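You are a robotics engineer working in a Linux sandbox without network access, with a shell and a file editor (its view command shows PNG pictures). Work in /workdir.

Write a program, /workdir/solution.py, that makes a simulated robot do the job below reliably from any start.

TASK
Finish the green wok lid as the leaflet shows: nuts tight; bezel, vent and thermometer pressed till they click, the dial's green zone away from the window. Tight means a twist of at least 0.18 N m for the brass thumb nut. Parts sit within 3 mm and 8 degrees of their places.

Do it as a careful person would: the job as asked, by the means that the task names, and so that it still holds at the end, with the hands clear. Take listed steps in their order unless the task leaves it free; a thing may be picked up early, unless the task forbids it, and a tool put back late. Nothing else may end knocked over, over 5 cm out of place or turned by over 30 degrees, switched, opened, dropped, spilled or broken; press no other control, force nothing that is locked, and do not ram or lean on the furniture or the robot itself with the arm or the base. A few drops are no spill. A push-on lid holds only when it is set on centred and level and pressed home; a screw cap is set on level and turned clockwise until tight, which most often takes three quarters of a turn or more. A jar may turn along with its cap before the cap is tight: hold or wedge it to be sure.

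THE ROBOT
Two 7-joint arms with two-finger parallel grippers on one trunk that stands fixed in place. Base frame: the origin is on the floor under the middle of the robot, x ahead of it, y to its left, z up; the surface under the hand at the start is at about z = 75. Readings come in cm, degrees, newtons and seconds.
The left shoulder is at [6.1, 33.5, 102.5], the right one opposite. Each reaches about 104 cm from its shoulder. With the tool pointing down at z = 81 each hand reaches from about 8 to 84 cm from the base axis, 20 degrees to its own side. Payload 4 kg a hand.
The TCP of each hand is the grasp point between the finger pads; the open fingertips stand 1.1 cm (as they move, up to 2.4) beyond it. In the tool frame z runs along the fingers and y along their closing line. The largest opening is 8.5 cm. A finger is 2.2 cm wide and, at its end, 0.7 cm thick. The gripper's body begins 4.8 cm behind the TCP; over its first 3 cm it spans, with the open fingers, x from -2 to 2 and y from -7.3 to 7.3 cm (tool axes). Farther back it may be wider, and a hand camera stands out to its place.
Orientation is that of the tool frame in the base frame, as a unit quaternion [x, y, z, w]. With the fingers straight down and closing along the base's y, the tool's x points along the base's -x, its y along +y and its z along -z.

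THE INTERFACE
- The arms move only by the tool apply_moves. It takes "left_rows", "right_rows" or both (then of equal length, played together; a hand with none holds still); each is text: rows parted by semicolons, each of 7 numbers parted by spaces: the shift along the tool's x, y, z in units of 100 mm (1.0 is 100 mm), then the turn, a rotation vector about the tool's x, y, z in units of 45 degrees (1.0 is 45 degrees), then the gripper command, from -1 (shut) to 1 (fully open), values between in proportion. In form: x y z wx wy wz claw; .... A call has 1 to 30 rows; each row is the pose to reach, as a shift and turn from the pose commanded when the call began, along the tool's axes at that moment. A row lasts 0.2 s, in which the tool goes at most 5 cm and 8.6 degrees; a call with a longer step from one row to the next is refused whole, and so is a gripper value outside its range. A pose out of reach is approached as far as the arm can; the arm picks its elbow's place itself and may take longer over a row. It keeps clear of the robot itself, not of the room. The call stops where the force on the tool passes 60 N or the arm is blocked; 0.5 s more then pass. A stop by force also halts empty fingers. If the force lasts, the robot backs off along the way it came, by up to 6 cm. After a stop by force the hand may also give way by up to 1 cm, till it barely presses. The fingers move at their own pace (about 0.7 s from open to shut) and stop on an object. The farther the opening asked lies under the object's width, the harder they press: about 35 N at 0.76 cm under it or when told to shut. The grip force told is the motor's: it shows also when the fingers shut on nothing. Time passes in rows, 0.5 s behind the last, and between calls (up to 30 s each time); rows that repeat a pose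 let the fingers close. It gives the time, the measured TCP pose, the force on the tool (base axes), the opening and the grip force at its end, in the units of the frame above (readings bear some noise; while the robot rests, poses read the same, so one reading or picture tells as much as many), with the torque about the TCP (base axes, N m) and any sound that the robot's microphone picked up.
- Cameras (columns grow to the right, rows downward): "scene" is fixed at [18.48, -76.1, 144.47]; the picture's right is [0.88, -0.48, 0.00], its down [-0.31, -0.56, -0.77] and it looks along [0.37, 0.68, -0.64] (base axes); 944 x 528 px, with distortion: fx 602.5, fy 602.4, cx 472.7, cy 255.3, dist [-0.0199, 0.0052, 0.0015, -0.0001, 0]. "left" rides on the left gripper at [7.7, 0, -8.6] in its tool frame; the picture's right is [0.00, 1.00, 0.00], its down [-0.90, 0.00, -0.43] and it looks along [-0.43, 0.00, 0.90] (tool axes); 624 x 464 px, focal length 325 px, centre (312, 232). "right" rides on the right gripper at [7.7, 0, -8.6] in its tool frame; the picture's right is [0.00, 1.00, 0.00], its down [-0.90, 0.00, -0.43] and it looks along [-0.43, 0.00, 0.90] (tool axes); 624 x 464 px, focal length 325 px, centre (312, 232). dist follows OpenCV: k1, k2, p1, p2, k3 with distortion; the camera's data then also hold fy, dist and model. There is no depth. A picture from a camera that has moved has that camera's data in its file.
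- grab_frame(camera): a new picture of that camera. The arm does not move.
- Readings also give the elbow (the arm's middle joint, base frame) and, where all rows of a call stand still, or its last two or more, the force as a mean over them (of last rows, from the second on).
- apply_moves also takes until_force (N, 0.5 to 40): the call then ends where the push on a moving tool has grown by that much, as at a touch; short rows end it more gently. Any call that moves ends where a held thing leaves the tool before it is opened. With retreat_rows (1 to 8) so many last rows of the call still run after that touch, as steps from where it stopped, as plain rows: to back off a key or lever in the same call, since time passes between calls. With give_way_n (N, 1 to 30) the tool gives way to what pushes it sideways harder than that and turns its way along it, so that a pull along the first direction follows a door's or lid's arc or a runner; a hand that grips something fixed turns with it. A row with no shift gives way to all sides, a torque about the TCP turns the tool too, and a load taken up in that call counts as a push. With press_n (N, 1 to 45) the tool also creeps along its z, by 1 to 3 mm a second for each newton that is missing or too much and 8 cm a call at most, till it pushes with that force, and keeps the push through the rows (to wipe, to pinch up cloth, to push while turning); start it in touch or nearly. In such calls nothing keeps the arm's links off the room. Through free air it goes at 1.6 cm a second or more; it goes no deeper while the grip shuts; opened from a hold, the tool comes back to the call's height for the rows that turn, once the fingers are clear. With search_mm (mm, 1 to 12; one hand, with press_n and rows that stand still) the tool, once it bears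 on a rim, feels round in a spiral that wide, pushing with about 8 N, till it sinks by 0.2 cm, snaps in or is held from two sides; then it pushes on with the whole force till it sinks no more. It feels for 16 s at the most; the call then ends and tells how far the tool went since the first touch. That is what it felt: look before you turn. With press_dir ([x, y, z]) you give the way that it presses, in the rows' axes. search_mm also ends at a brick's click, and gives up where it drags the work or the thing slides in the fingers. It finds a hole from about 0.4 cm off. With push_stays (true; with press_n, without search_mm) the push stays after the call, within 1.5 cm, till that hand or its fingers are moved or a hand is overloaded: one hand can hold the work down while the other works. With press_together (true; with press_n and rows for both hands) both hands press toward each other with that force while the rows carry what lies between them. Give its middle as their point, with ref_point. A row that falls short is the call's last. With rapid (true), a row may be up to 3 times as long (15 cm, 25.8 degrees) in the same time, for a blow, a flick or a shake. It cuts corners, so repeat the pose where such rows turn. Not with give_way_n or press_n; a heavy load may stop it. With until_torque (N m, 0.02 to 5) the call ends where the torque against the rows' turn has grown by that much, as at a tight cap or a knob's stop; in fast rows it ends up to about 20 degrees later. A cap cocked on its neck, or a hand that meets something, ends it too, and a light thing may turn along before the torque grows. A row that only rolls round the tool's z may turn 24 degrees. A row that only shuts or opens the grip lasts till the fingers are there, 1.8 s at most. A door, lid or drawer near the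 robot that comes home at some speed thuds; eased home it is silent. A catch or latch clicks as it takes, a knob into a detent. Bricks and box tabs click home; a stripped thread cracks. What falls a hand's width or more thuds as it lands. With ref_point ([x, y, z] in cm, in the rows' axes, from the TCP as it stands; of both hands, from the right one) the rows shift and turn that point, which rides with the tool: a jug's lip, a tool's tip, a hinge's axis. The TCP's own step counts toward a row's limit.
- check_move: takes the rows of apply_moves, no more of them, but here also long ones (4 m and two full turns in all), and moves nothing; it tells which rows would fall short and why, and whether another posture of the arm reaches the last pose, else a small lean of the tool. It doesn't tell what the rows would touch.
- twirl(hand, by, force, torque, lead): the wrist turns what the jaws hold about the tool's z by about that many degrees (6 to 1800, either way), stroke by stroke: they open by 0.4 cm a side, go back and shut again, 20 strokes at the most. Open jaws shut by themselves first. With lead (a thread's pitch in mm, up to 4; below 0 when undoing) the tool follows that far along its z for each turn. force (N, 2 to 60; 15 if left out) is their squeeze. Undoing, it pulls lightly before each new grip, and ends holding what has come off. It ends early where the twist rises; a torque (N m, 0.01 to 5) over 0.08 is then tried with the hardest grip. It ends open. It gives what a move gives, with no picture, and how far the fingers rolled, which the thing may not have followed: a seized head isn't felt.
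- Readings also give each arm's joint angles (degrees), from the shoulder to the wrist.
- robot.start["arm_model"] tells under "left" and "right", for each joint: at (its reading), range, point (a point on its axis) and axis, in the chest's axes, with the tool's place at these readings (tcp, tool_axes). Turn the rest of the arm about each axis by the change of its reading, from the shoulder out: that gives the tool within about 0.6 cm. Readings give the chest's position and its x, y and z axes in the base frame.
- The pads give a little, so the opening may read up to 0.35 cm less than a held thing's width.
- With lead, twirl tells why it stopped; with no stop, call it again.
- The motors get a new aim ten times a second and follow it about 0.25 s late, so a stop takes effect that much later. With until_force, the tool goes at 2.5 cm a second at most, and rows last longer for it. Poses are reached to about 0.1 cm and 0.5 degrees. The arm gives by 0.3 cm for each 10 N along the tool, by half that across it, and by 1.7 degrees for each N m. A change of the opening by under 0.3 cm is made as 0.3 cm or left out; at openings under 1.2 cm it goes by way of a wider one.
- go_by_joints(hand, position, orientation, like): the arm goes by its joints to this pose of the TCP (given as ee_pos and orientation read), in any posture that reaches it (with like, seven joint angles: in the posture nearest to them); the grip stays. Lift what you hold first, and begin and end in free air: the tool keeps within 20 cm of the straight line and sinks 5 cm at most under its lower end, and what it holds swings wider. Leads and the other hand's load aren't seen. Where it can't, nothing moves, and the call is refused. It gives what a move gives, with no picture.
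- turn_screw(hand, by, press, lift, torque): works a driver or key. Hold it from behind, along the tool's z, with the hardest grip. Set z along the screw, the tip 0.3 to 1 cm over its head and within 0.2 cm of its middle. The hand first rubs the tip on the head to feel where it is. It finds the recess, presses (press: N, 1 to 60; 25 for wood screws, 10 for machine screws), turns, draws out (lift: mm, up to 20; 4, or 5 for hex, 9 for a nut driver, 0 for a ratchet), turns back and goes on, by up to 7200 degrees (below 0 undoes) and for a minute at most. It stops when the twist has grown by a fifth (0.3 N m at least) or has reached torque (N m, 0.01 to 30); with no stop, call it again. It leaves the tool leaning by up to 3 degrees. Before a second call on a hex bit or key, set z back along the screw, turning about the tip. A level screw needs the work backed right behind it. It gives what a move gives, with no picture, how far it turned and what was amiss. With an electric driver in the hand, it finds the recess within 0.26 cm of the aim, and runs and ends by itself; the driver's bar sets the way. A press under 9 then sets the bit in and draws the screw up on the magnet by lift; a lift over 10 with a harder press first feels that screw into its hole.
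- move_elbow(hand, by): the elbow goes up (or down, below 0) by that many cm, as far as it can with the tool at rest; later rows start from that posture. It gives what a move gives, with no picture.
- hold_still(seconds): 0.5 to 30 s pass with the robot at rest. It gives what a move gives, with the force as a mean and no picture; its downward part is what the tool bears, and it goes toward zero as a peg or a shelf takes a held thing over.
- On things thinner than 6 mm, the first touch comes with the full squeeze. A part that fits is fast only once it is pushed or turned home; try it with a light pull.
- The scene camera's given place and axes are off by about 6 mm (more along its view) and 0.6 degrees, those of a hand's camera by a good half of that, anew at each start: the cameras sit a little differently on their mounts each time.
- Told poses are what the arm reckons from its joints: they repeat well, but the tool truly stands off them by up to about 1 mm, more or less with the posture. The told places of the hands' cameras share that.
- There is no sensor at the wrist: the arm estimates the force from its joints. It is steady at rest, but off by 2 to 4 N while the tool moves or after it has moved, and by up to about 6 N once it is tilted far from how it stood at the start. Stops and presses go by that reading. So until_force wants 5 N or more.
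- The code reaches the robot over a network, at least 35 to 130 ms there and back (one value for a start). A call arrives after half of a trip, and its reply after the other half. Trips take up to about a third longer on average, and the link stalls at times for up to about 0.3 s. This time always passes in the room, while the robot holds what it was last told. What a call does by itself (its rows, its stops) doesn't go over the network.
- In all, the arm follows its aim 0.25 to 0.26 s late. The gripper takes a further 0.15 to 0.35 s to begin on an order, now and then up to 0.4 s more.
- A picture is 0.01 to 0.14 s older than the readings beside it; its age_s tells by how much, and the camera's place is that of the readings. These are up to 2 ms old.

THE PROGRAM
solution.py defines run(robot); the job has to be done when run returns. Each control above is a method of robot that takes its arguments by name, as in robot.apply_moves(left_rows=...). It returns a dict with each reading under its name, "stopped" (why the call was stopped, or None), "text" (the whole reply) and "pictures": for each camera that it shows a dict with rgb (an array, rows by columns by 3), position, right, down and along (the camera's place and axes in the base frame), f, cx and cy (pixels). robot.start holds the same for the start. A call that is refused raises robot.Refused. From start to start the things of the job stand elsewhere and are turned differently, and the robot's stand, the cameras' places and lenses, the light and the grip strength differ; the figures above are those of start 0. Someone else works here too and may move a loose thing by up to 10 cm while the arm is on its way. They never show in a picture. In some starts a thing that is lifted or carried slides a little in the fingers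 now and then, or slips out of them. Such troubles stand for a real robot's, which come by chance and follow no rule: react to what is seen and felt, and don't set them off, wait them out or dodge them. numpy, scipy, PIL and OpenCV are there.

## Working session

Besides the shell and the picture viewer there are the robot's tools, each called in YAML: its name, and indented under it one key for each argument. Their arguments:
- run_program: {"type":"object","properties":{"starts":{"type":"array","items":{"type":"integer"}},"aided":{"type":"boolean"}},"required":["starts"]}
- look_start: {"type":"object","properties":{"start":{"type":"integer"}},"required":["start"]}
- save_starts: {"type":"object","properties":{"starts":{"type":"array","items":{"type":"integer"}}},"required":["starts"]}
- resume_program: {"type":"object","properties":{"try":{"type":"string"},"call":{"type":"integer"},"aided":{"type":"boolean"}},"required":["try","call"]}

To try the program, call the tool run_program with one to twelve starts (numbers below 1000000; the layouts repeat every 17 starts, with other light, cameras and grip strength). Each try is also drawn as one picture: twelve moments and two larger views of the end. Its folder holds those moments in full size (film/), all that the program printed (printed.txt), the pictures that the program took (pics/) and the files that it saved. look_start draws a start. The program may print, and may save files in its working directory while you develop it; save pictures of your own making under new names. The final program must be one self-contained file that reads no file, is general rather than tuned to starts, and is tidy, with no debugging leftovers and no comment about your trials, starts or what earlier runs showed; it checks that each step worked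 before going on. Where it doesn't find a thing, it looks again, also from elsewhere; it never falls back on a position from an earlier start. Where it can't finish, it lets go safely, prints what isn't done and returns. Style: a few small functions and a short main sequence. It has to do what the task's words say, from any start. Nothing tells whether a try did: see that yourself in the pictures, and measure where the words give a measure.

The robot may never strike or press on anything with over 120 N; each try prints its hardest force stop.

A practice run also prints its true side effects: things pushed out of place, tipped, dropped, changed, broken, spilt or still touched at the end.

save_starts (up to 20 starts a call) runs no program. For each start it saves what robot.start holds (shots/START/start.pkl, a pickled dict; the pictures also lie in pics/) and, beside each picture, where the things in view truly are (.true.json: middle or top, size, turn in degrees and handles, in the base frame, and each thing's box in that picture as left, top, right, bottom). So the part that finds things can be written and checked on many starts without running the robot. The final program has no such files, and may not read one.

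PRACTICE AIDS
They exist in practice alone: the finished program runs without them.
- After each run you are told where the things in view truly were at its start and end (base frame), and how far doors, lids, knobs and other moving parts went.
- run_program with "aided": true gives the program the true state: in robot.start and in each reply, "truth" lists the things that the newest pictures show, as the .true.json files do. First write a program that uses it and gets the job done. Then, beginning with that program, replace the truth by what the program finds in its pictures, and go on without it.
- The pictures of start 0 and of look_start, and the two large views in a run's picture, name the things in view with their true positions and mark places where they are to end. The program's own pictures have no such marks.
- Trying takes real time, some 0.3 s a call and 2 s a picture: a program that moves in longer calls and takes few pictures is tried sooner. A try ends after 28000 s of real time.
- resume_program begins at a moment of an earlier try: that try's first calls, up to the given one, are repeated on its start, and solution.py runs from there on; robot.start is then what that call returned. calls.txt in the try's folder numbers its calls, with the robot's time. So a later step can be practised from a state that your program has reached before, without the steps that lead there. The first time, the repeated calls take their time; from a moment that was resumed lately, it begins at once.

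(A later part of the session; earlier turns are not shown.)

```bash
cd /workdir && cat src/a_geom.py src/b_shapes.py src/c_camera.py
```

```text
"""Assembles the green wok lid in the order of its leaflet.

Parts are found by colour and then measured by fitting their outlines to the hand cameras' pictures. Each one is
gripped, measured again in the fingers, set on its place by sight and feel, and checked before the next is fetched.
Lengths are in cm, angles in degrees, poses are 4 x 4 matrices in the base frame.
"""
import functools
import itertools
from dataclasses import dataclass, replace

import cv2
import numpy as np
from scipy.spatial.transform import Rotation

UP = np.array([0.0, 0.0, 1.0])
TABLE = 75.0


class Setback(Exception):
    """A step did not work out; it may be tried again."""


# ---------------------------------------------------------------- geometry

def turn(axis, degrees):
    return Rotation.from_rotvec(np.radians(degrees) * unit(np.asarray(axis, float))).as_matrix()


def pose(position=(0, 0, 0), axes=None):
    result = np.eye(4)
    result[:3, 3] = position
    if axes is not None:
        result[:3, :3] = axes
    return result


def shifted(start, by):
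    return pose(by) @ start


def inverse(transform):
    return np.linalg.inv(transform)


def apply(transform, points):
    return np.asarray(points, float) @ transform[:3, :3].T + transform[:3, 3]


def unit(vectors):
    return vectors / np.maximum(np.linalg.norm(vectors, axis=-1, keepdims=True), 1e-9)


def angle_between(a, b):
    return np.degrees(np.arccos(np.clip(np.sum(unit(a) * unit(b), axis=-1), -1, 1)))


def tilt(transform):
    return angle_between(transform[..., :3, 2], UP)


def heading(vector):
    return np.degrees(np.arctan2(vector[1], vector[0]))


def wrapped(degrees):
    return (degrees + 180) % 360 - 180


def distance(a, b):
    """Level distance between two poses."""
    return np.linalg.norm(a[:2, 3] - b[:2, 3])


def levelled(transform):
    """The pose with its z turned straight up by the shortest way."""
    axis = transform[:3, 2]
    hinge = np.cross(axis, UP) if np.hypot(*axis[:2]) > 1e-6 else transform[:3, 0]
    return pose(transform[:3, 3], turn(hinge, angle_between(axis, UP)) @ transform[:3, :3])


def tool_axes(yaw, pitch=0.0):
    """Fingers down; yaw 180 has the camera ahead, and a positive pitch leans the fingertips toward the camera."""
    return turn(UP, yaw) @ np.diag([-1.0, 1.0, -1.0]) @ turn([0, 1, 0], pitch)


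def tool_yaw(tool):
    return heading(tool[:3, 1]) - 90


# ---------------------------------------------------------------- shapes

def ring_edges(centre, radius, count, contrast=0):
    """Rows of point, tangent and contrast (1: brighter inside, -1: darker inside, 0: either) round a level circle."""
    a = np.linspace(0, 2 * np.pi, count, endpoint=False)
    out = np.c_[np.cos(a), np.sin(a), np.zeros(count)]
    return np.c_[centre + radius * out, np.cross(UP, out), np.full(count, contrast)]


def line_edges(a, b, count, contrast=0):
    return np.c_[np.linspace(a, b, count), np.tile(np.subtract(b, a), (count, 1)), np.full(count, contrast)]


def moved_edges(transform, edges):
    return np.c_[apply(transform, edges[:, :3]), edges[:, 3:6] @ transform[:3, :3].T, edges[:, 6]]


class Solid:
    """A profile of (radius, height) points swept round the z axis, or round a rectangular core for a long part."""
    CELL = 0.02

    def __init__(self, profile, core=(0, 0), marks=None, crisp=True):
        self.profile, self.core, self.crisp = np.array(profile, float), np.array(core, float), crisp
        self.marks = np.zeros((0, 7)) if marks is None else marks
        self.radius, self.height = self.profile.max(axis=0)
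        self.span = np.linalg.norm(self.core) + self.radius
        self.members = [(self, np.zeros(3))]
        self.long = bool(self.core.any())
        self.sides = np.roll(self.profile, -1, axis=0) - self.profile
        self.normals = unit(self.sides[:, ::-1] * [1, -1])
        self.section = np.zeros((int(self.height / self.CELL) + 3, int(self.radius / self.CELL) + 3), np.uint8)
        cv2.fillPoly(self.section, [np.round(self.profile / self.CELL + [0, 1]).astype(np.int32)], 1)
        self.out = ring_edges(0, 1, int(np.clip(20 * self.radius, 16, 80)))[:, :3]
        self.spine = np.sign(np.round(self.out, 6)) * np.append(self.core, 0)
        for out in (1, 0, 0), (0, 1, 0), (-1, 0, 0), (0, -1, 0):
            flank = np.cross(UP, out) * np.append(self.core, 0)
            flank = np.linspace(-flank, flank, int(3 * np.linalg.norm(flank)) + 2)[1:-1] + out * np.append(self.core, 0)
            self.spine, self.out = np.vstack([self.spine, flank]), np.vstack([self.out, np.tile(out, (len(flank), 1))])
        self.rings = self.spine + self.profile[:, :1, None] * self.out + self.profile[:, 1:, None] * UP
        self.points = self.rings.reshape(-1, 3)
        self.middle = UP * self.CELL * np.average(np.arange(len(self.section)) - 1, weights=self.section.sum(axis=1))

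    def contains(self, points):
        radius = np.linalg.norm(np.maximum(np.abs(points[..., :2]) - self.core, 0), axis=-1)
        rows = np.clip(np.round(points[..., 2] / self.CELL + 1), 0, self.section.shape[0] - 1).astype(int)
        columns = np.minimum(np.round(radius / self.CELL), self.section.shape[1] - 1).astype(int)
        return self.section[rows, columns] > 0

    def hides(self, points, eye):
        rays = unit(eye - points) + 1e-9
        half = self.core + self.radius
        near, far = np.sort([(np.r_[-half, 0] - points) / rays, (np.r_[half, self.height] - points) / rays], axis=0)
        enter, leave = np.maximum(near.max(axis=1), 0.07), far.min(axis=1)
        hidden = enter < leave
        steps = enter[hidden, None] + (leave - enter)[hidden, None] * np.linspace(0, 1, 24) ** 1.5
        hidden[hidden] = self.contains(points[hidden, None] + rays[hidden, None] * steps[..., None]).any(axis=1)
        return hidden

    def edges(self, eye):
        """The creases, outlines and marks that are seen from a point."""
        if not self.crisp:
            return self.marks
        faces = self.normals[:, :1, None] * self.out + self.normals[:, 1:, None] * UP
        before = np.roll(faces, 1, axis=0)
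        seen, seen_before = [np.sum(f * (eye - self.rings), axis=2) > 0 for f in (faces, before)]
        crease = np.sum(faces * before, axis=2) < 0.88
        keep = ((seen != seen_before) | (seen & crease)) & (self.profile[:, :1] > 0)
        tangents = np.broadcast_to(np.cross(UP, self.out), self.rings.shape)
        found = [np.c_[self.rings[keep], tangents[keep], unit(faces + before)[keep]]]
        for corner, side, (out, up) in zip(self.profile, self.sides, self.normals):
            graze = (out * corner[0] - up * (eye[2] - corner[1])) / max(out * np.hypot(*eye[:2]), 1e-9)
            if abs(graze) < 0.97 and out > 0 and np.hypot(*side) > 0.2 and not self.long:
                along = corner + np.linspace(0.1, 0.9, int(np.hypot(*side) * 4) + 1)[:, None] * side
                for a in np.radians(heading(eye)) + np.array([1, -1]) * np.arccos(graze):
                    plane = np.array([[np.cos(a), np.sin(a), 0], UP])
                    found.append(np.c_[along @ plane, np.tile(np.r_[side @ plane, [out, up] @ plane], (len(along), 1))])
        found = np.vstack(found)
        found = found[~self.hides(found[:, :3] + 0.04 * found[:, 6:], eye)]
        marks = self.marks if eye[2] > self.height else self.marks[:0]
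        return np.vstack([np.c_[found[:, :6], np.zeros(len(found))], marks])


class Group:
    """Solids that stand together, each as a pair of shape and place."""

    def __init__(self, *members):
        self.members = [(solid, np.array(at, float)) for solid, at in members]

    def hides(self, points, eye):
        return np.any([solid.hides(points - at, eye - at) for solid, at in self.members], axis=0)

    def edges(self, eye):
        found = [moved_edges(pose(at), solid.edges(eye - at)) for solid, at in self.members]
        owner = np.repeat(np.arange(len(found)), [len(edges) for edges in found])
        found = np.vstack(found)
        hidden = [solid.hides(found[:, :3] + 0.03 * UP - at, eye - at) & (owner != index)
                  for index, (solid, at) in enumerate(self.members)]
        return found[~np.any(hidden, axis=0)]


def block(length, width, height, corner=0.02):
    return Solid([(0, 0), (corner, 0), (corner, height), (0, height)], (length / 2 - corner, width / 2 - corner))


def tube(inner, outer, height):
    return Solid([(inner, 0), (outer, 0), (outer, height), (inner, height)])


def stud_holes(radius, height):
    return np.vstack([ring_edges([x, 0, height], radius, 24, -1) for x in (-STUD_X, STUD_X)])


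def dial_marks(height):
    """The hub and the outlines of the three zones; the green one lies toward +y."""
    arcs = np.vstack([ring_edges([0, 0, height], 1.02, 48, 1), ring_edges([0, 0, height], 1.51, 60, -1)])
    arcs = arcs[arcs[:, 1] > -0.45 * np.hypot(arcs[:, 0], arcs[:, 1])]
    border = line_edges((1.1, 0, height), (1.43, 0, height), 5)
    borders = [moved_edges(pose(axes=turn(UP, angle)), border) for angle in (-30, 50, 130, 210)]
    return np.vstack([arcs, ring_edges([0, 0, height], 0.2, 12, -1), *borders])


STUD_X, LID_TOP, STUD_TOP, STAND_TOP = 5.2, 4.5, 11.0, 1.2
WINDOW, VENT, DIAL_HOLE, STUDS = (0, -5.6), (-4, 5.8), (3.6, 5.6), [(-STUD_X, 0), (STUD_X, 0)]
DOME = Solid([(0, 0), (13.85, 0), (13.85, 0.4), (13.1, 0.5), (12.6, 2.2), (11.3, 3.7), (9.5, 4.5), (0, 4.5)], crisp=False,
             marks=np.vstack([ring_edges([0, 0, LID_TOP], 9.5, 90), ring_edges([*VENT, LID_TOP], 0.8, 28, -1),
                              ring_edges([*DIAL_HOLE, LID_TOP], 0.35, 16, -1), ring_edges([*WINDOW, LID_TOP], 1.78, 36)]))
STUD = Solid([(0, 0), (0.3, 0), (0.3, 6.38), (0.2, 6.5), (0, 6.5)])
SHAPES = {
    'lid': Group((DOME, (0, 0, 0)), (tube(2.48, 2.66, 0.7), (*WINDOW, LID_TOP)), *[(STUD, (*at, LID_TOP)) for at in STUDS]),
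    'board': Group((block(23, 14.9, 0.8), (0, 0, 0)), (block(13.9, 2.2, 1), (-3.47, 3.8, 0.8)),
                   (tube(0.42, 0.8, 1.1), (0.52, -3.95, 0.8)), (tube(0.42, 0.8, 2.4), (7.55, -3.8, 0.8))),
    'stand': Group(*[(block(1.6, 5.6, STAND_TOP), (x, 0, -STAND_TOP)) for x in (-3, 3)]),
    'leaflet': Group((block(4, 42.5, 0.1), (0, 0, 0)),
                     *[(block(1.5, 43, 1.75 * (x + 1.5)), (x - 1.3, 0, 0)) for x in np.arange(0, 16, 1.5)]),
    'seal': Solid([(1.8, 0), (2.22, 0), (2.3, 0.08), (2.3, 0.42), (2.22, 0.5), (1.8, 0.5)]),
    'pane': Solid([(0, 0), (2.3, 0), (2.3, 0.5), (0, 0.5)]),
    'bezel': Solid([(2.68, 0), (3, 0), (3, 1), (2.8, 1.2), (1.85, 1.2), (1.85, 0.9), (2.68, 0.9)]),
    'thermometer': Solid([(0, 0), (0.1, 0), (0.3, 0.4), (0.3, 2.4), (2, 2.4), (1.98, 3.53), (1.8, 3.6), (0, 3.6)],
                         marks=dial_marks(3.6)),
    'grommet': Solid([(0.38, 0), (0.65, 0), (0.78, 0.15), (0.78, 0.6), (1.2, 0.6), (1.2, 1.5), (0.48, 1.5), (0.38, 1.4)]),
    'valve': Solid([(0, 0), (0.23, 0), (0.33, 0.12), (0.33, 0.8), (1.2, 0.8), (1.2, 1.65), (0.8, 1.9), (0, 2)]),
    'washer': Solid([(0.33, 0.1), (0.42, 0), (1.29, 0), (1.29, 0.8), (0.42, 0.8), (0.33, 0.7)]),
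    'shield': Solid([(0, 0), (1.4, 0), (1.4, 0.3), (0, 0.3)], (5.6, 0.3), stud_holes(0.36, 0.3)),
    'post': Solid([(0.33, 0), (1.35, 0), (1.35, 0.5), (0.9, 1.05), (0.9, 2.8), (0.44, 2.8), (0.33, 2.7)]),
    'bar': Solid([(0, 0), (1.3, 0), (1.3, 1.6), (0, 1.6)], (5.6, 0.1), stud_holes(0.36, 1.6)),
    'nut': Solid([(0.32, 0), (0.9, 0), (0.9, 0.34), (1.25, 0.34), (1.25, 1.34), (0.32, 1.34)]),
}


@dataclass(eq=False)
class Thing:
    """Something on the table, with how well the pictures bear it out."""
    name: str
    where: np.ndarray
    score: float = 0.0
    shape: object = None
    sure: bool = False

    def __post_init__(self):
        self.shape = self.shape or SHAPES[self.name]

    @property
    def middle(self):
        return apply(self.where, self.shape.middle)

    def covers(self, point):
        x, y, z = np.abs(np.r_[(point - self.middle)[:2], 0] @ self.where[:3, :3])
        return np.linalg.norm(np.maximum([x, y] - self.shape.core, 0)) < self.shape.radius and z < self.shape.height


@dataclass
class Kind:
    """How a part is told and handled."""
    colour: str
    grip_height: float        # the middle of the band that the fingers take
    rests: tuple = (0,)       # the tilts at which it can lie
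    drop: float = 0.0         # it may be let go this far above its place
    locks: bool = False       # it has to click or be screwed tight
    lean: float = 30.0        # the most that the tool may lean as it sets the part
    proud: float = 0.3        # lowered into its opening, it may still stand this far above its place
    squash: float = 0.0       # its radius looks this much smaller between the fingers
    wall: float = 0.0         # a soft ring is taken by its wall, which holds the fingers this far apart


KINDS = {
    'seal': Kind('orange', 0.25, drop=0.8, wall=0.85),
    'pane': Kind('glass', 0.25, drop=0.5, squash=0.02),
    'bezel': Kind('white', 0.5, (0, 180), locks=True),
    'thermometer': Kind('dial', 2.95, (0, 52, 90, 180), locks=True, lean=55, proud=1.4),
    'grommet': Kind('black', 1.05, (0, 47, 90, 180), locks=True, lean=55, squash=0.03),
    'valve': Kind('red', 1.22, (0, 40, 90, 180), locks=True, lean=55, squash=0.04),
    'washer': Kind('white', 0.4, (0, 90), drop=0.8, squash=0.07),
    'shield': Kind('white', 0.0, drop=1.8),
    'post': Kind('black', 2.1, (0, 100, 180), drop=0.5),
    'bar': Kind('beech', 0.8, (0, 90), drop=0.5),
    'nut': Kind('brass', 0.8, (0, 90, 180), locks=True, lean=0),
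}


@dataclass(eq=False)
class Step:
    """A part's place on the lid, and the height at which it first meets what receives it."""
    name: str
    spot: tuple
    seat: float
    entry: float

    @property
    def depth(self):
        return self.entry - self.seat

    def on(self, lid):
        return lid.where @ pose([*self.spot, self.seat])


STEPS = [Step('seal', WINDOW, 4.5, 5.2), Step('pane', WINDOW, 5.0, 5.2), Step('bezel', WINDOW, 4.6, 5.2),
         Step('thermometer', DIAL_HOLE, 2.1, 4.5), Step('grommet', VENT, 3.9, 4.5), Step('valve', VENT, 4.6, 5.4),
         *[Step('washer', stud, 4.5, STUD_TOP) for stud in STUDS], Step('shield', (0, 0), 5.3, STUD_TOP),
         *[Step('post', stud, 5.6, STUD_TOP) for stud in STUDS], Step('bar', (0, 0), 8.4, STUD_TOP),
         *[Step('nut', stud, 10.0, STUD_TOP) for stud in STUDS]]

# ---------------------------------------------------------------- the gripper and its camera

MOUNT = pose([7.7, 0, -8.6], turn([0, 1, 0], -25.5) @ turn(UP, 90))
PAD_LENGTH, PAD_HALF_WIDTH, FULL_OPENING = 3.74, 1.1, 8.5
BARELY_MET, WELL_MET = 0.28, 0.42    # shares of a shape's edges that a fit finds in the pictures


def fingertip(opening):
    """How far the fingertips stand beyond the TCP."""
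    return np.interp(opening, [0, 2.44, 3.44, 4.64, 6.04, 7.3, 8.52], [2.4, 2.39, 2.32, 2.17, 1.88, 1.54, 1.1])


def finger_thickness(behind_tip):
    return np.interp(behind_tip, [0.6, 1.5, 3.7, 4.6, 7.0], [0.7, 1.45, 1.9, 3.1, 4.0])


def pad_edges(opening):
    """The edges of the finger pads and of the bright strips on their flanks, in the tool frame."""
    x, y, tip = PAD_HALF_WIDTH, opening / 2, fingertip(opening)
    inner, outer, root = y + 0.146, y + 0.66, tip - PAD_LENGTH
    one = np.vstack([line_edges((x, inner, tip - 0.6), (x, inner, root + 0.1), 14, 1),
                     line_edges((x, outer, root + 0.1), (x, outer, tip - 0.6), 14, 1),
                     line_edges((x, inner + 0.08, root), (x, outer - 0.08, root), 5, 1),
                     line_edges((-x, y, tip - 0.6), (-x, y, root + 0.3), 12),
                     line_edges((-0.55, y, tip), (0.55, y, tip), 6),
                     line_edges((0.88, y + 0.1, tip - 0.03), (0.88, outer - 0.1, tip - 0.03), 4)])
    return np.vstack([one, one * [1, -1, 1, 1, -1, 1, -1]])


class View:
    """A picture of a hand camera, with the pose of its tool, the opening of its fingers and what they hold."""

    def __init__(self, picture, tool, mount, opening, held=()):
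        self.rgb = cv2.GaussianBlur(picture['rgb'].astype(np.float32), (0, 0), 0.6)
        self.focal, self.centre = picture['f'], np.array([picture['cx'], picture['cy']])
        self.tool, self.mount, self.opening, self.held = tool, mount, opening, held
        self.camera = tool @ mount
        self.eye, self.axes = self.camera[:3, 3], self.camera[:3, :3]

    def project(self, points):
        local = (points - self.eye) @ self.axes
        return self.centre + self.focal * local[..., :2] / np.maximum(local[..., 2:], 0.1)

    def point_at(self, pixels, height):
        """Where the rays through these pixels reach a height."""
        flat = (np.asarray(pixels, float) - self.centre) / self.focal
        rays = flat @ self.axes[:, :2].T + self.axes[:, 2]
        return self.eye + rays * (height - self.eye[2]) / np.minimum(rays[..., 2:], -0.05)

    def shows(self, points):
        """Which points lie in the picture and are not behind a finger."""
        pixels = self.project(points)
        shown = np.all((pixels > 3) & (pixels < np.array(self.rgb.shape[1::-1]) - 4), axis=-1)
        eye = self.mount[:3, 3]
        rays = apply(inverse(self.tool), points[shown]) - eye
        planes = np.array([2.0, 1.5, 1.15, 0.6, 0, -0.6, -1.15])
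        share = (planes - eye[0]) / np.minimum(rays[..., :1], -1e-6)
        behind_tip = fingertip(self.opening) - (eye[2] + share * rays[..., 2:])
        aside = np.abs(eye[1] + share * rays[..., 1:2]) - self.opening / 2
        blocked = (share < 1) & (behind_tip > np.where(planes > 1.2, PAD_LENGTH, -0.1))
        blocked &= (aside > np.where(share > 0.9, 0.15, -0.08)) & (aside < finger_thickness(behind_tip) + 0.1)
        shown[shown] = ~blocked.any(axis=-1)
        return shown

    def tints(self):
        """How light, how red and how blue each pixel is, on log scales on which the table's wood is zero."""
        hue, saturation, value = cv2.split(cv2.cvtColor(self.rgb / 255, cv2.COLOR_RGB2HSV))
        wood = (abs(hue - 37) < 15) & (abs(saturation - 0.39) < 0.21) & (value > 0.3)
        table = np.median(self.rgb[wood], axis=0) if wood.mean() > 0.02 else np.float32([156, 134, 103])
        red, green, blue = cv2.split(np.log((self.rgb + 2) / (table + 2)))
        return cv2.merge([green, red - green, blue - green])

    def sample(self, image, pixels):
        pixels = pixels.astype(np.float32)
        return cv2.remap(image, pixels[..., 0], pixels[..., 1], cv2.INTER_CUBIC, borderMode=cv2.BORDER_REPLICATE)

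    def trace(self, edges):
        """The pixels of edge points, and the edges' normals there."""
        pixels = self.project(edges[:, :3])
        along = unit(self.project(edges[:, :3] + 0.01 * unit(edges[:, 3:6])) - pixels)
        return pixels, along[:, ::-1] * [1, -1]

    def steps_across(self, edges, reach):
        """For each edge point the offset in pixels to the clearest step nearby, its strength, and the normal."""
        pixels, normals = self.trace(edges)
        offsets = np.arange(-reach - 1, reach + 1.01, 0.5)
        colours = self.sample(self.rgb, pixels[:, None] + normals[:, None] * offsets[:, None])
        change, offsets = colours[:, 2:] - colours[:, :-2], offsets[1:-1]
        signed = np.maximum(0, 1.7 * edges[:, 6:] * change.mean(axis=2))
        strength = np.where(edges[:, 6:] == 0, np.linalg.norm(change, axis=2), signed)
        left, middle, right = strength[:, :-2], strength[:, 1:-1], strength[:, 2:]
        peaks = np.where((middle >= left) & (middle >= right), middle, 0)
        best = np.argmax(peaks * np.exp(-(offsets[1:-1] / reach) ** 2), axis=1)
        left, middle, right = (a[np.arange(len(best)), best] for a in (left, peaks, right))
        fine = np.clip(0.25 * (left - right) / np.minimum(left - 2 * middle + right, -1e-6), -0.5, 0.5)
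        return offsets[1:-1][best] + fine, middle, normals


def unhidden(points, view, others):
    """Which points show in a view, past the other things."""
    seen = view.shows(points)
    for other in (*others, *view.held):
        back = inverse(other.where)
        seen[seen] = ~other.shape.hides(apply(back, points[seen] + 0.05 * UP), apply(back, view.eye))
    return seen


def visible_edges(shape, where, view, others=()):
    edges = moved_edges(where, shape.edges(apply(inverse(where), view.eye)))
    return edges[unhidden(edges[:, :3], view, others)]


def fit(shape, guess, views, slack, reaches=(4, 3, 2, 2), basis=np.eye(3), start=None, others=()):
    """Lays a shape's edges on those of the pictures. Gives its pose and the share of its edges that were met.

    slack holds how far the pose may be off the guess: three shifts and three turns, along the basis' axes.
    """
    where = guess if start is None else start
    spread = np.kron(np.eye(2), basis) * np.r_[slack[:3], np.radians(slack[3:])]
    prior = np.linalg.inv(spread @ spread.T)
    met = 0.0
    for reach in reaches:
        pivot = where[:3, 3]
        gone = np.r_[pivot - guess[:3, 3], Rotation.from_matrix(where[:3, :3] @ guess[:3, :3].T).as_rotvec()]
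        normal_matrix, pull, hits = prior.copy(), -prior @ gone, []
        for view in views:
            edges = visible_edges(shape, where, view, others)
            if len(edges) < 8:
                continue
            offsets, strength, normals = view.steps_across(edges, reach)
            local = (edges[:, :3] - view.eye) @ view.axes
            depth = local[:, 2:]
            slope = np.c_[normals, -np.sum(normals * local[:, :2] / depth, axis=1)] * view.focal / depth @ view.axes.T
            jacobian = np.c_[slope, np.cross(edges[:, :3] - pivot, slope)]
            clear = strength ** 2 / (strength ** 2 + 12.0 ** 2)
            weights = clear / (1 + (offsets / (0.3 * reach)) ** 2)
            normal_matrix += jacobian.T @ (jacobian * weights[:, None])
            pull += jacobian.T @ (weights * offsets)
            hits.append(clear * np.exp(-offsets ** 2))
        if not hits:
            return where, 0.0
        step = np.linalg.solve(normal_matrix, pull)
        where = pose(pivot + step[:3], Rotation.from_rotvec(step[3:]).as_matrix() @ where[:3, :3])
        met = np.concatenate(hits).mean()
    return where, met


def fit_from_round_about(shape, guess, views, slack, others=()):
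    """Fits a large shape, starting farther and farther from the guess for as long as it is met badly."""
    fits = []
    for radius, count in (0, 1), (0.5, 6), (1, 12):
        for by in ring_edges(0, radius, count)[:, :3]:
            fits.append(fit(shape, shifted(guess, by), views, slack, (8, 6, 4, 3, 2, 2), others=others))
        if best_met(fits)[1] > WELL_MET:
            break
    return best_met(fits)


def best_met(fits):
    return max(fits, key=lambda found: found[1])


class Pads:
    def __init__(self, opening):
        self.lines = pad_edges(opening)

    def edges(self, eye):
        return self.lines


def calibrate(picture, opening):
    """How the camera really sits on the tool, from the fingers in its picture; and how well they were met."""
    view, pads = View(picture, pose(), MOUNT, opening), Pads(opening)
    view.shows = lambda points: np.ones(len(points), bool)
    soft = cv2.GaussianBlur(view.rgb[..., 2], (0, 0), 1.5)
    shifts = np.array(list(itertools.product(np.arange(-1.3, 1.31, 0.1), repeat=3)))
    pixels, normals = view.project(pads.lines[:, :3] + shifts[:, None]), view.trace(pads.lines)[1]
    change = view.sample(soft, pixels + normals / 2) - view.sample(soft, pixels - normals / 2)
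    score = np.minimum(np.where(pads.lines[:, 6] == 0, np.abs(change), pads.lines[:, 6] * change), 6).mean(axis=1)
    tool, met = fit(pads, pose(), [view], [0.5] * 3 + [0.3] * 3, (4, 3, 2, 2, 2), start=pose(shifts[score.argmax()]))
    return inverse(tool) @ MOUNT, met
```

```bash
cd /workdir && cat src/d_room.py src/e_arm.py src/f_plan.py
```

```text
# ---------------------------------------------------------------- room for the hand

def box_points(low, high, step):
    grid = np.stack(np.meshgrid(*[np.linspace(a, b, int((b - a) / step) + 2) for a, b in zip(low, high)]), -1)
    return grid[np.any((grid == low) | (grid == high), axis=-1)]


@functools.cache
def hand_points(opening):
    """Points all over the fingers, the gripper, the wrist and what is bolted to it, in the tool frame."""
    points = [box_points((-2.1, -6.4 - opening / 8, -7.8), (2.1, 6.4 + opening / 8, -4.7), 1.1),
              box_points((-6.8, -4.3, -14), (4.3, 4.3, -7.8), 1.6), box_points((-4.5, -4.5, -31), (4.5, 4.5, -14), 4),
              box_points((4.3, -2.3, -13), (11.5, 2.3, -7.2), 1.6), box_points((4, -5, -18), (10, 5, -13), 4)]
    for behind in 0, 0.3, 0.6, 1, 1.5, 2.2, 3, 3.7, 4.6, 5.6, 6.6:
        across = np.linspace(-1, 1, 6) * (PAD_HALF_WIDTH if behind < 3.5 else 2)
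        aside = opening / 2 + np.linspace(0, finger_thickness(behind), 3)
        points.append(list(itertools.product(across, [*aside, *-aside], [fingertip(opening) - behind])))
    return np.vstack(points)


class Relief:
    """How high things stand, on a grid over the table, once for each of four margins round them."""
    CELL, CORNER, SIZE = 0.1, np.array([10, -75]), np.array([1000, 1500])
    MARGINS = (0.15, 0.4, 0.8, 2.0)
    GAPS = np.array([0.1, 0.15, 0.2, 2.0])

    def __init__(self, things):
        patches = []
        for thing in things:
            for solid, at in thing.shape.members:
                rings = apply(thing.where, at + solid.rings)
                for band in np.concatenate([rings, np.roll(rings, 1, axis=0)], axis=1):
                    patches.append((band[:, 2].max(), cv2.convexHull(self.cells(band))))
        layers = [np.full(self.SIZE[::-1], TABLE, np.float32) for _ in self.MARGINS]
        for height, outline in sorted(patches, key=lambda patch: patch[0]):
            for layer, margin in zip(layers, self.MARGINS if height > TABLE else ()):
                cv2.fillConvexPoly(layer, outline, height)
                cv2.polylines(layer, [outline], True, height, int(2 * margin / self.CELL))
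        self.heights = np.dstack(layers)

    def cells(self, points):
        return np.clip(np.round((points[..., :2] - self.CORNER) / self.CELL), 0, self.SIZE - 1).astype(np.int32)

    def under(self, points):
        cells = self.cells(points)
        return self.heights[cells[..., 1], cells[..., 0]]

    def lift_needed(self, tools, points):
        """For each tool pose and margin, how much higher the tool would have to be for its points to be clear."""
        points = points @ tools[:, :3, :3].transpose(0, 2, 1) + tools[:, None, :3, 3]
        return (self.under(points) - points[..., 2:]).max(axis=1) + self.GAPS


# ---------------------------------------------------------------- the arms

UPPER_ARM, FOREARM, WRIST_TO_TCP = 42.1, 31.4, 30.95
EASY_REACH, FULL_REACH = 72.0, 73.2
STIFFNESS = 12.0    # newtons for each cm that the hand is held back
TRAVEL_HEIGHT = TABLE + STUD_TOP + 1.5


def between(start, goal, swing, stride=4.5):
    """Poses from one to the other, the tool swinging by so many degrees about the vertical."""
    rest = Rotation.from_matrix(start[:3, :3].T @ turn(UP, -swing) @ goal[:3, :3]).as_rotvec()
    way = goal[:3, 3] - start[:3, 3]
    count = int(max(np.linalg.norm(way) / stride, np.hypot(swing, np.degrees(np.linalg.norm(rest))) / 7.5)) + 1
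    return np.array([pose(start[:3, 3] + share * way,
                          turn(UP, share * swing) @ start[:3, :3] @ Rotation.from_rotvec(share * rest).as_matrix())
                     for share in np.arange(1, count + 1) / count])


class Arm:
    def __init__(self, robot, side):
        self.robot, self.side, self.readings = robot, side, robot.start
        self.sign = 1 if side == 'left' else -1
        chest = pose(robot.start['chest position'], np.transpose(robot.start['chest axes']))
        self.shoulder = apply(chest, robot.start['arm_model'][side]['point'][1])
        self.width = FULL_OPENING
        self.mount = calibrate(robot.start['pictures'][side], self.opening)[0]
        self.load, self.locked = None, 0

    def reading(self, name):
        return np.array(self.readings[f'{self.side}_{name}'], float)

    @property
    def tool(self):
        return pose(self.reading('ee_pos'), Rotation.from_quat(self.reading('orientation')).as_matrix())

    @property
    def opening(self):
        return float(self.reading('opening'))

    def look(self):
        picture = self.robot.grab_frame(camera=self.side)['pictures'][self.side]
        held = [Thing(self.load.name, self.tool @ self.load.held)] if self.load else []
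        return View(picture, self.tool, self.mount, self.opening, held)

    def to_wrist(self, tools):
        return tools[:, :3, 3] - WRIST_TO_TCP * tools[:, :3, 2] - self.shoulder

    def posture(self, tools):
        """With the elbow up: the wrist's distance, the upper arm's slope, the wrist's bend and the tool's roll."""
        wrist = self.to_wrist(tools)
        reach, along = np.linalg.norm(wrist, axis=1, keepdims=True), unit(wrist)
        foot = (UPPER_ARM ** 2 - FOREARM ** 2 + reach ** 2) / (2 * reach)
        elbow = foot * along + np.sqrt(np.maximum(UPPER_ARM ** 2 - foot ** 2, 0)) * unit(UP - along * along[:, 2:])
        hinge = np.cross(wrist - elbow, tools[:, :3, 2])
        roll = np.degrees(np.arctan2(np.sum(hinge * -tools[:, :3, 0], axis=1), np.sum(hinge * -tools[:, :3, 1], axis=1)))
        slope = angle_between(elbow, UP) * np.sign(np.sum(elbow[:, :2] * wrist[:, :2], axis=1))
        return reach[:, 0], slope, angle_between(wrist - elbow, tools[:, :3, 2]), roll

    def strain(self, tools):
        """How awkward these poses are for the arm; infinite where it can't take them."""
        reach, slope, bend, roll = self.posture(tools)
        limits = [(reach, 69, FULL_REACH), (-reach, -38, -28), (-slope, -22, -6), (-bend, -35, -18), (bend, 100, 112),
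                  (np.abs(roll), 100, 150)]
        shares = np.array([np.maximum(value - easy, 0) / (most - easy) for value, easy, most in limits])
        return np.where(shares.max(axis=0) > 1, np.inf, 4 * (shares ** 2).sum(axis=0))

    def within_reach(self, tools):
        """The poses, drawn toward the shoulder where they are too far from it."""
        wrist, tools = self.to_wrist(tools), tools.copy()
        excess = np.hypot(*wrist[:, :2].T) - np.sqrt(EASY_REACH ** 2 - wrist[:, 2] ** 2)
        tools[:, :2, 3] -= np.maximum(excess, 0)[:, None] * unit(wrist[:, :2])
        return tools

    def call(self, control, **arguments):
        """Runs a control, counts the parts that it hears click in or out, and tells why it stopped."""
        try:
            self.readings = getattr(self.robot, control)(**arguments)
        except self.robot.Refused as refusal:
            raise Setback(f'{control} was refused: {refusal}') from refusal
        heard = self.readings['text'].partition('heard:')[2].partition('\n')[0]
        self.locked += heard.count('snap') - heard.count('pop')
        if self.load and self.opening < self.load.width - 0.55:
            name, self.load = self.load.name, None
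            raise Setback(f'the {name} has left the fingers')
        return self.readings['stopped']

    def play(self, tools, **options):
        """Moves through up to 30 poses. Tells why it stopped."""
        steps = inverse(self.tool) @ tools
        rows = np.c_[steps[:, :3, 3] / 10, Rotation.from_matrix(steps[:, :3, :3]).as_rotvec(degrees=True) / 45,
                     np.full(len(steps), np.clip(2 * self.width / FULL_OPENING - 1, -1, 1))]
        text = ';'.join(' '.join(f'{value:.5f}' for value in row) for row in rows)
        return self.call('apply_moves', **{f'{self.side}_rows': text}, **options)

    def follow(self, tools):
        """Moves through poses in free air."""
        for leg in np.array_split(tools, len(tools) // 30 + 1):
            stopped = self.play(leg)
            if (not stopped or 'left the tool' in stopped) and 0.5 < np.linalg.norm((self.tool - leg[-1])[:3, 3]) < 5:
                stopped = self.play(between(self.tool, leg[-1], 0, 2))
            if stopped or np.linalg.norm((self.tool - leg[-1])[:3, 3]) > 1:
                raise Setback(f'the {self.side} arm did not get through: {stopped or "it fell short"}')

    def settle(self, goal):
        """Goes to a pose nearby, and corrects what is left over."""
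        for _ in range(3):
            self.follow(np.concatenate([between(self.tool, goal, 0, 1.5), [goal] * 2]))
            if distance(self.tool, goal) < 0.07:
                break

    def lower(self, by, force=7, stride=0.3):
        """Goes straight down until it has gone so far or touches. Tells whether it touched."""
        return bool(self.play(between(self.tool, shifted(self.tool, -by * UP), 0, max(stride, by / 29)), until_force=force))

    def push(self, by, force):
        """Pushes something down that may give by so much."""
        self.lower(by + 0.4 + force / STIFFNESS, force, 0.1)

    def rise(self, by):
        self.follow(self.within_reach(between(self.tool, shifted(self.tool, by * UP), 0, 2)))

    def open_to(self, width):
        self.width = np.clip(width, 0, FULL_OPENING)
        self.play(np.array([self.tool]))

    def swing_to(self, goal):
        """The way across to a pose, swinging to the side that keeps the wrist's roll within its range."""
        def final_roll(way):
            rolls = np.r_[self.sign * self.reading('joint angles')[6], self.posture(way)[3]]
            return abs(np.unwrap(rolls, period=360)[-1])

        swing = wrapped(tool_yaw(goal) - tool_yaw(self.tool))
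        ways = [between(self.tool, goal, angle, 4) for angle in (swing, swing - np.copysign(360, swing))]
        return ways[1] if final_roll(ways[0]) > 180 > final_roll(ways[1]) else ways[0]

    def travel(self, goal, relief):
        """Goes up as far as the things on the way ask for, across, and down to a pose."""
        start, way = self.tool, self.swing_to(goal)
        points = hand_points(round(max(self.width, self.opening), 1))
        if self.load:
            points = np.vstack([points, apply(self.load.held, self.load.shape.points)])
        lowest = (way[:, 2, :3] @ points.T).min(axis=1)
        clear = way[:, 2, 3] + relief.lift_needed(self.within_reach(way), points)[:, -1]
        way[:, 2, 3] = np.maximum(way[:, 2, 3], max(clear.max(), TRAVEL_HEIGHT - lowest.min()))
        top = shifted(start, max(way[0, 2, 3] - start[2, 3], 0) * UP)
        way = np.concatenate([between(start, top, 0, 3), way, between(way[-1], goal, 0, 3), [goal]])
        self.follow(self.within_reach(way))

    @property
    def home(self):
        return pose([self.shoulder[0] + 38, self.shoulder[1] + 20 * self.sign, TABLE + 23], tool_axes(180 + 28 * self.sign))

    def park(self, relief):
        if distance(self.tool, self.home) > 3:
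            self.travel(self.home, relief)

    def unwind(self):
        """Goes home by its joints, in the posture that the plans count on."""
        self.call('go_by_joints', hand=self.side, position=self.home[:3, 3].tolist(), like=[-28, 25, 0, 85, 0, 70, 0],
                  orientation=Rotation.from_matrix(self.home[:3, :3]).as_quat().tolist())


# ---------------------------------------------------------------- choosing a grip

CLEARANCE, SQUEEZE = 1.0, 0.8
STEEPEST = 62.0


@dataclass
class Load:
    """A part in the fingers: its pose in the tool frame, its width between them and how often it would not go in."""
    name: str
    held: np.ndarray
    width: float
    misses: int = 0

    def shape(self):
        free = SHAPES[self.name]
        return Solid(np.minimum(free.profile, [free.radius - KINDS[self.name].squash, np.inf]), free.core, free.marks)


@dataclass
class Goal:
    """The poses that a part may be given. If it is keyed, only the first is right and the others are its spins."""
    poses: np.ndarray
    step: Step = None
    keyed: bool = False
    lean: float = STEEPEST
    drop: float = 0.2


@dataclass
class Plan:
    """The tool's poses for taking a part and for setting it, and how far above its goal it has to be let go."""
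    cost: float
    arm: Arm
    load: Load
    goal: Goal
    place: np.ndarray
    drop: float
    pick: np.ndarray = None
    part: Thing = None


def cheapest(plans):
    return min((plan for plan in plans if plan and np.isfinite(plan.cost)), key=lambda plan: plan.cost, default=None)


@functools.cache
def grips(name):
    """The ways to hold a part across its axis, each with a cost for how little of it the pads cover."""
    shape, kind, found = SHAPES[name], KINDS[name], []
    heights = np.arange(0.01, shape.height, 0.02)
    radii = shape.CELL * np.array([np.flatnonzero(shape.section[int(h / shape.CELL) + 1]).max() for h in heights])
    offsets = (0, -0.6, 0.6, -2.5, 2.5) if shape.long else (0,) if kind.wall else (0, -0.35, 0.35, -0.7, 0.7)
    for lean, offset, depth in itertools.product(range(-180, 180, 10), offsets, (-0.1, 0.05, 0.15, 0.3, 0.45, 0.65, 0.9)):
        axes, along, off = tool_axes(0, lean).T, offset * shape.long, offset * (not shape.long)
        x, _, z = (np.outer(heights - kind.grip_height, axes[:, 2]) + [off, 0, -depth]).T
        radius = radii[(np.abs(x) < PAD_HALF_WIDTH + 0.2) & (z < 0.15)].max(initial=0)
        covered = 0.02 * np.sum((np.abs(x) < PAD_HALF_WIDTH - 0.2) & (z < 0) & (radii > radius - 0.09))
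        if covered < 0.19 or radius < 0.7 * shape.radius:
            continue
        width = kind.wall or 2 * (radius + shape.core[1])
        cost = 8 * (1.3 - min(covered / min(0.8, 0.7 * shape.height), 1) - min(depth + 0.15, 0.3)) + 2 * abs(offset)
        rolls = [roll for roll in (0, -5, 5, -9, 9, -13, 13) if not roll or (shape.long and depth > abs(roll) / 35)]
        for side, roll in itertools.product((-1, 1) if kind.wall else (0,), rolls):
            middle = [off, side * (shape.radius - width / 2), fingertip(width) - depth]
            rolled = axes @ turn([1, 0, 0], roll)
            found.append((cost + abs(roll) / 2, Load(name, pose(middle - rolled @ [along, 0, kind.grip_height], rolled), width)))
    return found


def spins(shape, first=0):
    """The turns about its axis that leave a part's outline as it is."""
    return np.array([pose(axes=turn(UP, first + angle)) for angle in range(0, 360, 180 if shape.long else 10)])


def leans(tools):
    return 180 - tilt(tools)


def rate(arm, relief, load, tools, goal=None):
    """The cost of having the hand at each of these poses, and how far above each it has to stay."""
    rise = goal.step.depth + 0.5 if goal and goal.step else 0
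    costs = np.maximum(arm.strain(tools), arm.strain(shifted(tools, rise * UP))) + (leans(tools) / 28) ** 2 + leans(tools) / 20
    costs[(leans(tools) > (goal.lean + 2 if goal else STEEPEST)) | (np.abs(tools[:, 2, 1]) > 0.3)] = np.inf
    lifts, able = np.zeros(len(tools)), np.isfinite(costs)
    if able.any():
        needed = np.maximum(*[relief.lift_needed(tools[able], hand_points(round(load.width + extra, 1)))
                              for extra in (0, CLEARANCE)])
        lifts[able] = np.maximum(needed[:, 0], 0)
        cramped = (needed[:, 1:3] > lifts[able, None] + 0.11) @ [4, 1.5] + 0.5 * (needed[:, 3] > lifts[able] + 2.1)
        costs[able] += np.where(needed[:, 0] > (goal.drop if goal else 0), np.inf, cramped + 2 * lifts[able])
    return costs, lifts


def suits(load, goal):
    """A part that is to be screwed on has to lie on the axis of the wrist."""
    return goal.lean > 0 or (abs(load.held[0, 3]) < 0.2 and tilt(load.held) > 176)


def plan_place(arm, relief, load, goal):
    """The easiest way for an arm to bring a load to its goal."""
    held = load.held
    if not goal.keyed and not load.shape.long:
        held = held @ pose(axes=turn(UP, heading(held[1, :2]) - 90))
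    places = goal.poses[:1 if goal.keyed else None] @ inverse(held)
    costs, lifts = rate(arm, relief, load, places, replace(goal, lean=goal.lean + 3, drop=goal.drop + 0.25))
    costs += np.abs(arm.posture(places)[3] - arm.posture(arm.tool[None])[3]) / 200
    return Plan(costs.min() if suits(load, goal) else np.inf, arm, load, goal, places[costs.argmin()], lifts[costs.argmin()])


def plan_move(arms, relief, part, goal):
    """The easiest way for one arm to take a part from where it is to its goal, or None."""
    lying = 3 < tilt(part.where) < 177 and not part.shape.long
    turns = spins(part.shape, heading(part.where[2, :2]) if lying else 0)
    options, best = [], None
    for cost, load in grips(part.name):
        least = [leans(poses @ inverse(load.held)).min() for poses in (part.where @ turns, goal.poses)]
        if least[0] <= STEEPEST and least[1] <= goal.lean + 2 and suits(load, goal):
            options.append((cost + sum(least) / 20, cost, load))
    for (least, cost, load), arm in itertools.product(sorted(options, key=lambda option: option[0]), arms):
        if best and least > best.cost:
            break
        picks = part.where @ turns @ inverse(load.held)
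        pick_costs = rate(arm, relief, load, picks)[0]
        if not np.isfinite(pick_costs).any():
            continue
        places = (goal.poses[0] @ turns if goal.keyed else goal.poses) @ inverse(load.held)
        place_costs, lifts = rate(arm, relief, load, places, goal)
        costs = cost + pick_costs[:, None] + place_costs + np.abs(arm.posture(picks)[3][:, None] - arm.posture(places)[3]) / 200
        if goal.keyed:
            costs[~np.eye(len(costs), dtype=bool)] = np.inf
        i, j = np.unravel_index(costs.argmin(), costs.shape)
        taken = Load(part.name, inverse(picks[i]) @ part.where, load.width)
        best = cheapest([best, Plan(costs[i, j], arm, taken, goal, places[j], lifts[j], picks[i], part)])
    return best


def seat_goal(step, lid):
    kind = KINDS[step.name]
    return Goal(step.on(lid) @ spins(SHAPES[step.name]), step, step.name == 'thermometer', kind.lean, kind.drop)


def table_goal(name, rest, relief):
    """The part lying at this tilt on one of the roomiest spots of the table that both arms reach."""
    shape, poses = SHAPES[name], []
    spots = level_grid([50, 0, TABLE], (12, 30), 0.5)
    room = 0.5 * cv2.distanceTransform(np.uint8(relief.under(spots)[..., 2] <= TABLE), cv2.DIST_L2, 5)
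    worth = np.minimum(room, shape.span + 7) - np.linalg.norm(spots - [47, 0, TABLE], axis=-1) / 10
    worth[room < shape.span + 1] = -np.inf
    while len(poses) < 4 * 36 and np.isfinite(worth.max()):
        spot = spots[np.unravel_index(worth.argmax(), worth.shape)]
        worth[np.linalg.norm(spots - spot, axis=-1) < 10] = -np.inf
        for angle in range(0, 360, 20):
            poses += [resting(shape, turn(UP, angle + 10 * flip) @ turn([0, 1, 0], rest) @ turn(UP, 180 * flip), spot, relief)
                      for flip in (0, 1)]
    return Goal(np.array(poses or [pose([0, 0, 0])]))


def goals(step, lid, relief, tilted):
    """Where a part that is tilted so far may go next: onto the lid, else where it can be taken in a better way."""
    yield seat_goal(step, lid)
    if step.name == 'thermometer':
        loosely = replace(step, seat=step.entry - 1)
        yield replace(seat_goal(loosely, lid), keyed=False)
    for rest in KINDS[step.name].rests[step.name in ('thermometer', 'valve'):]:
        if rest == 0 or rest < tilted - 20:
            yield table_goal(step.name, rest, relief)
```

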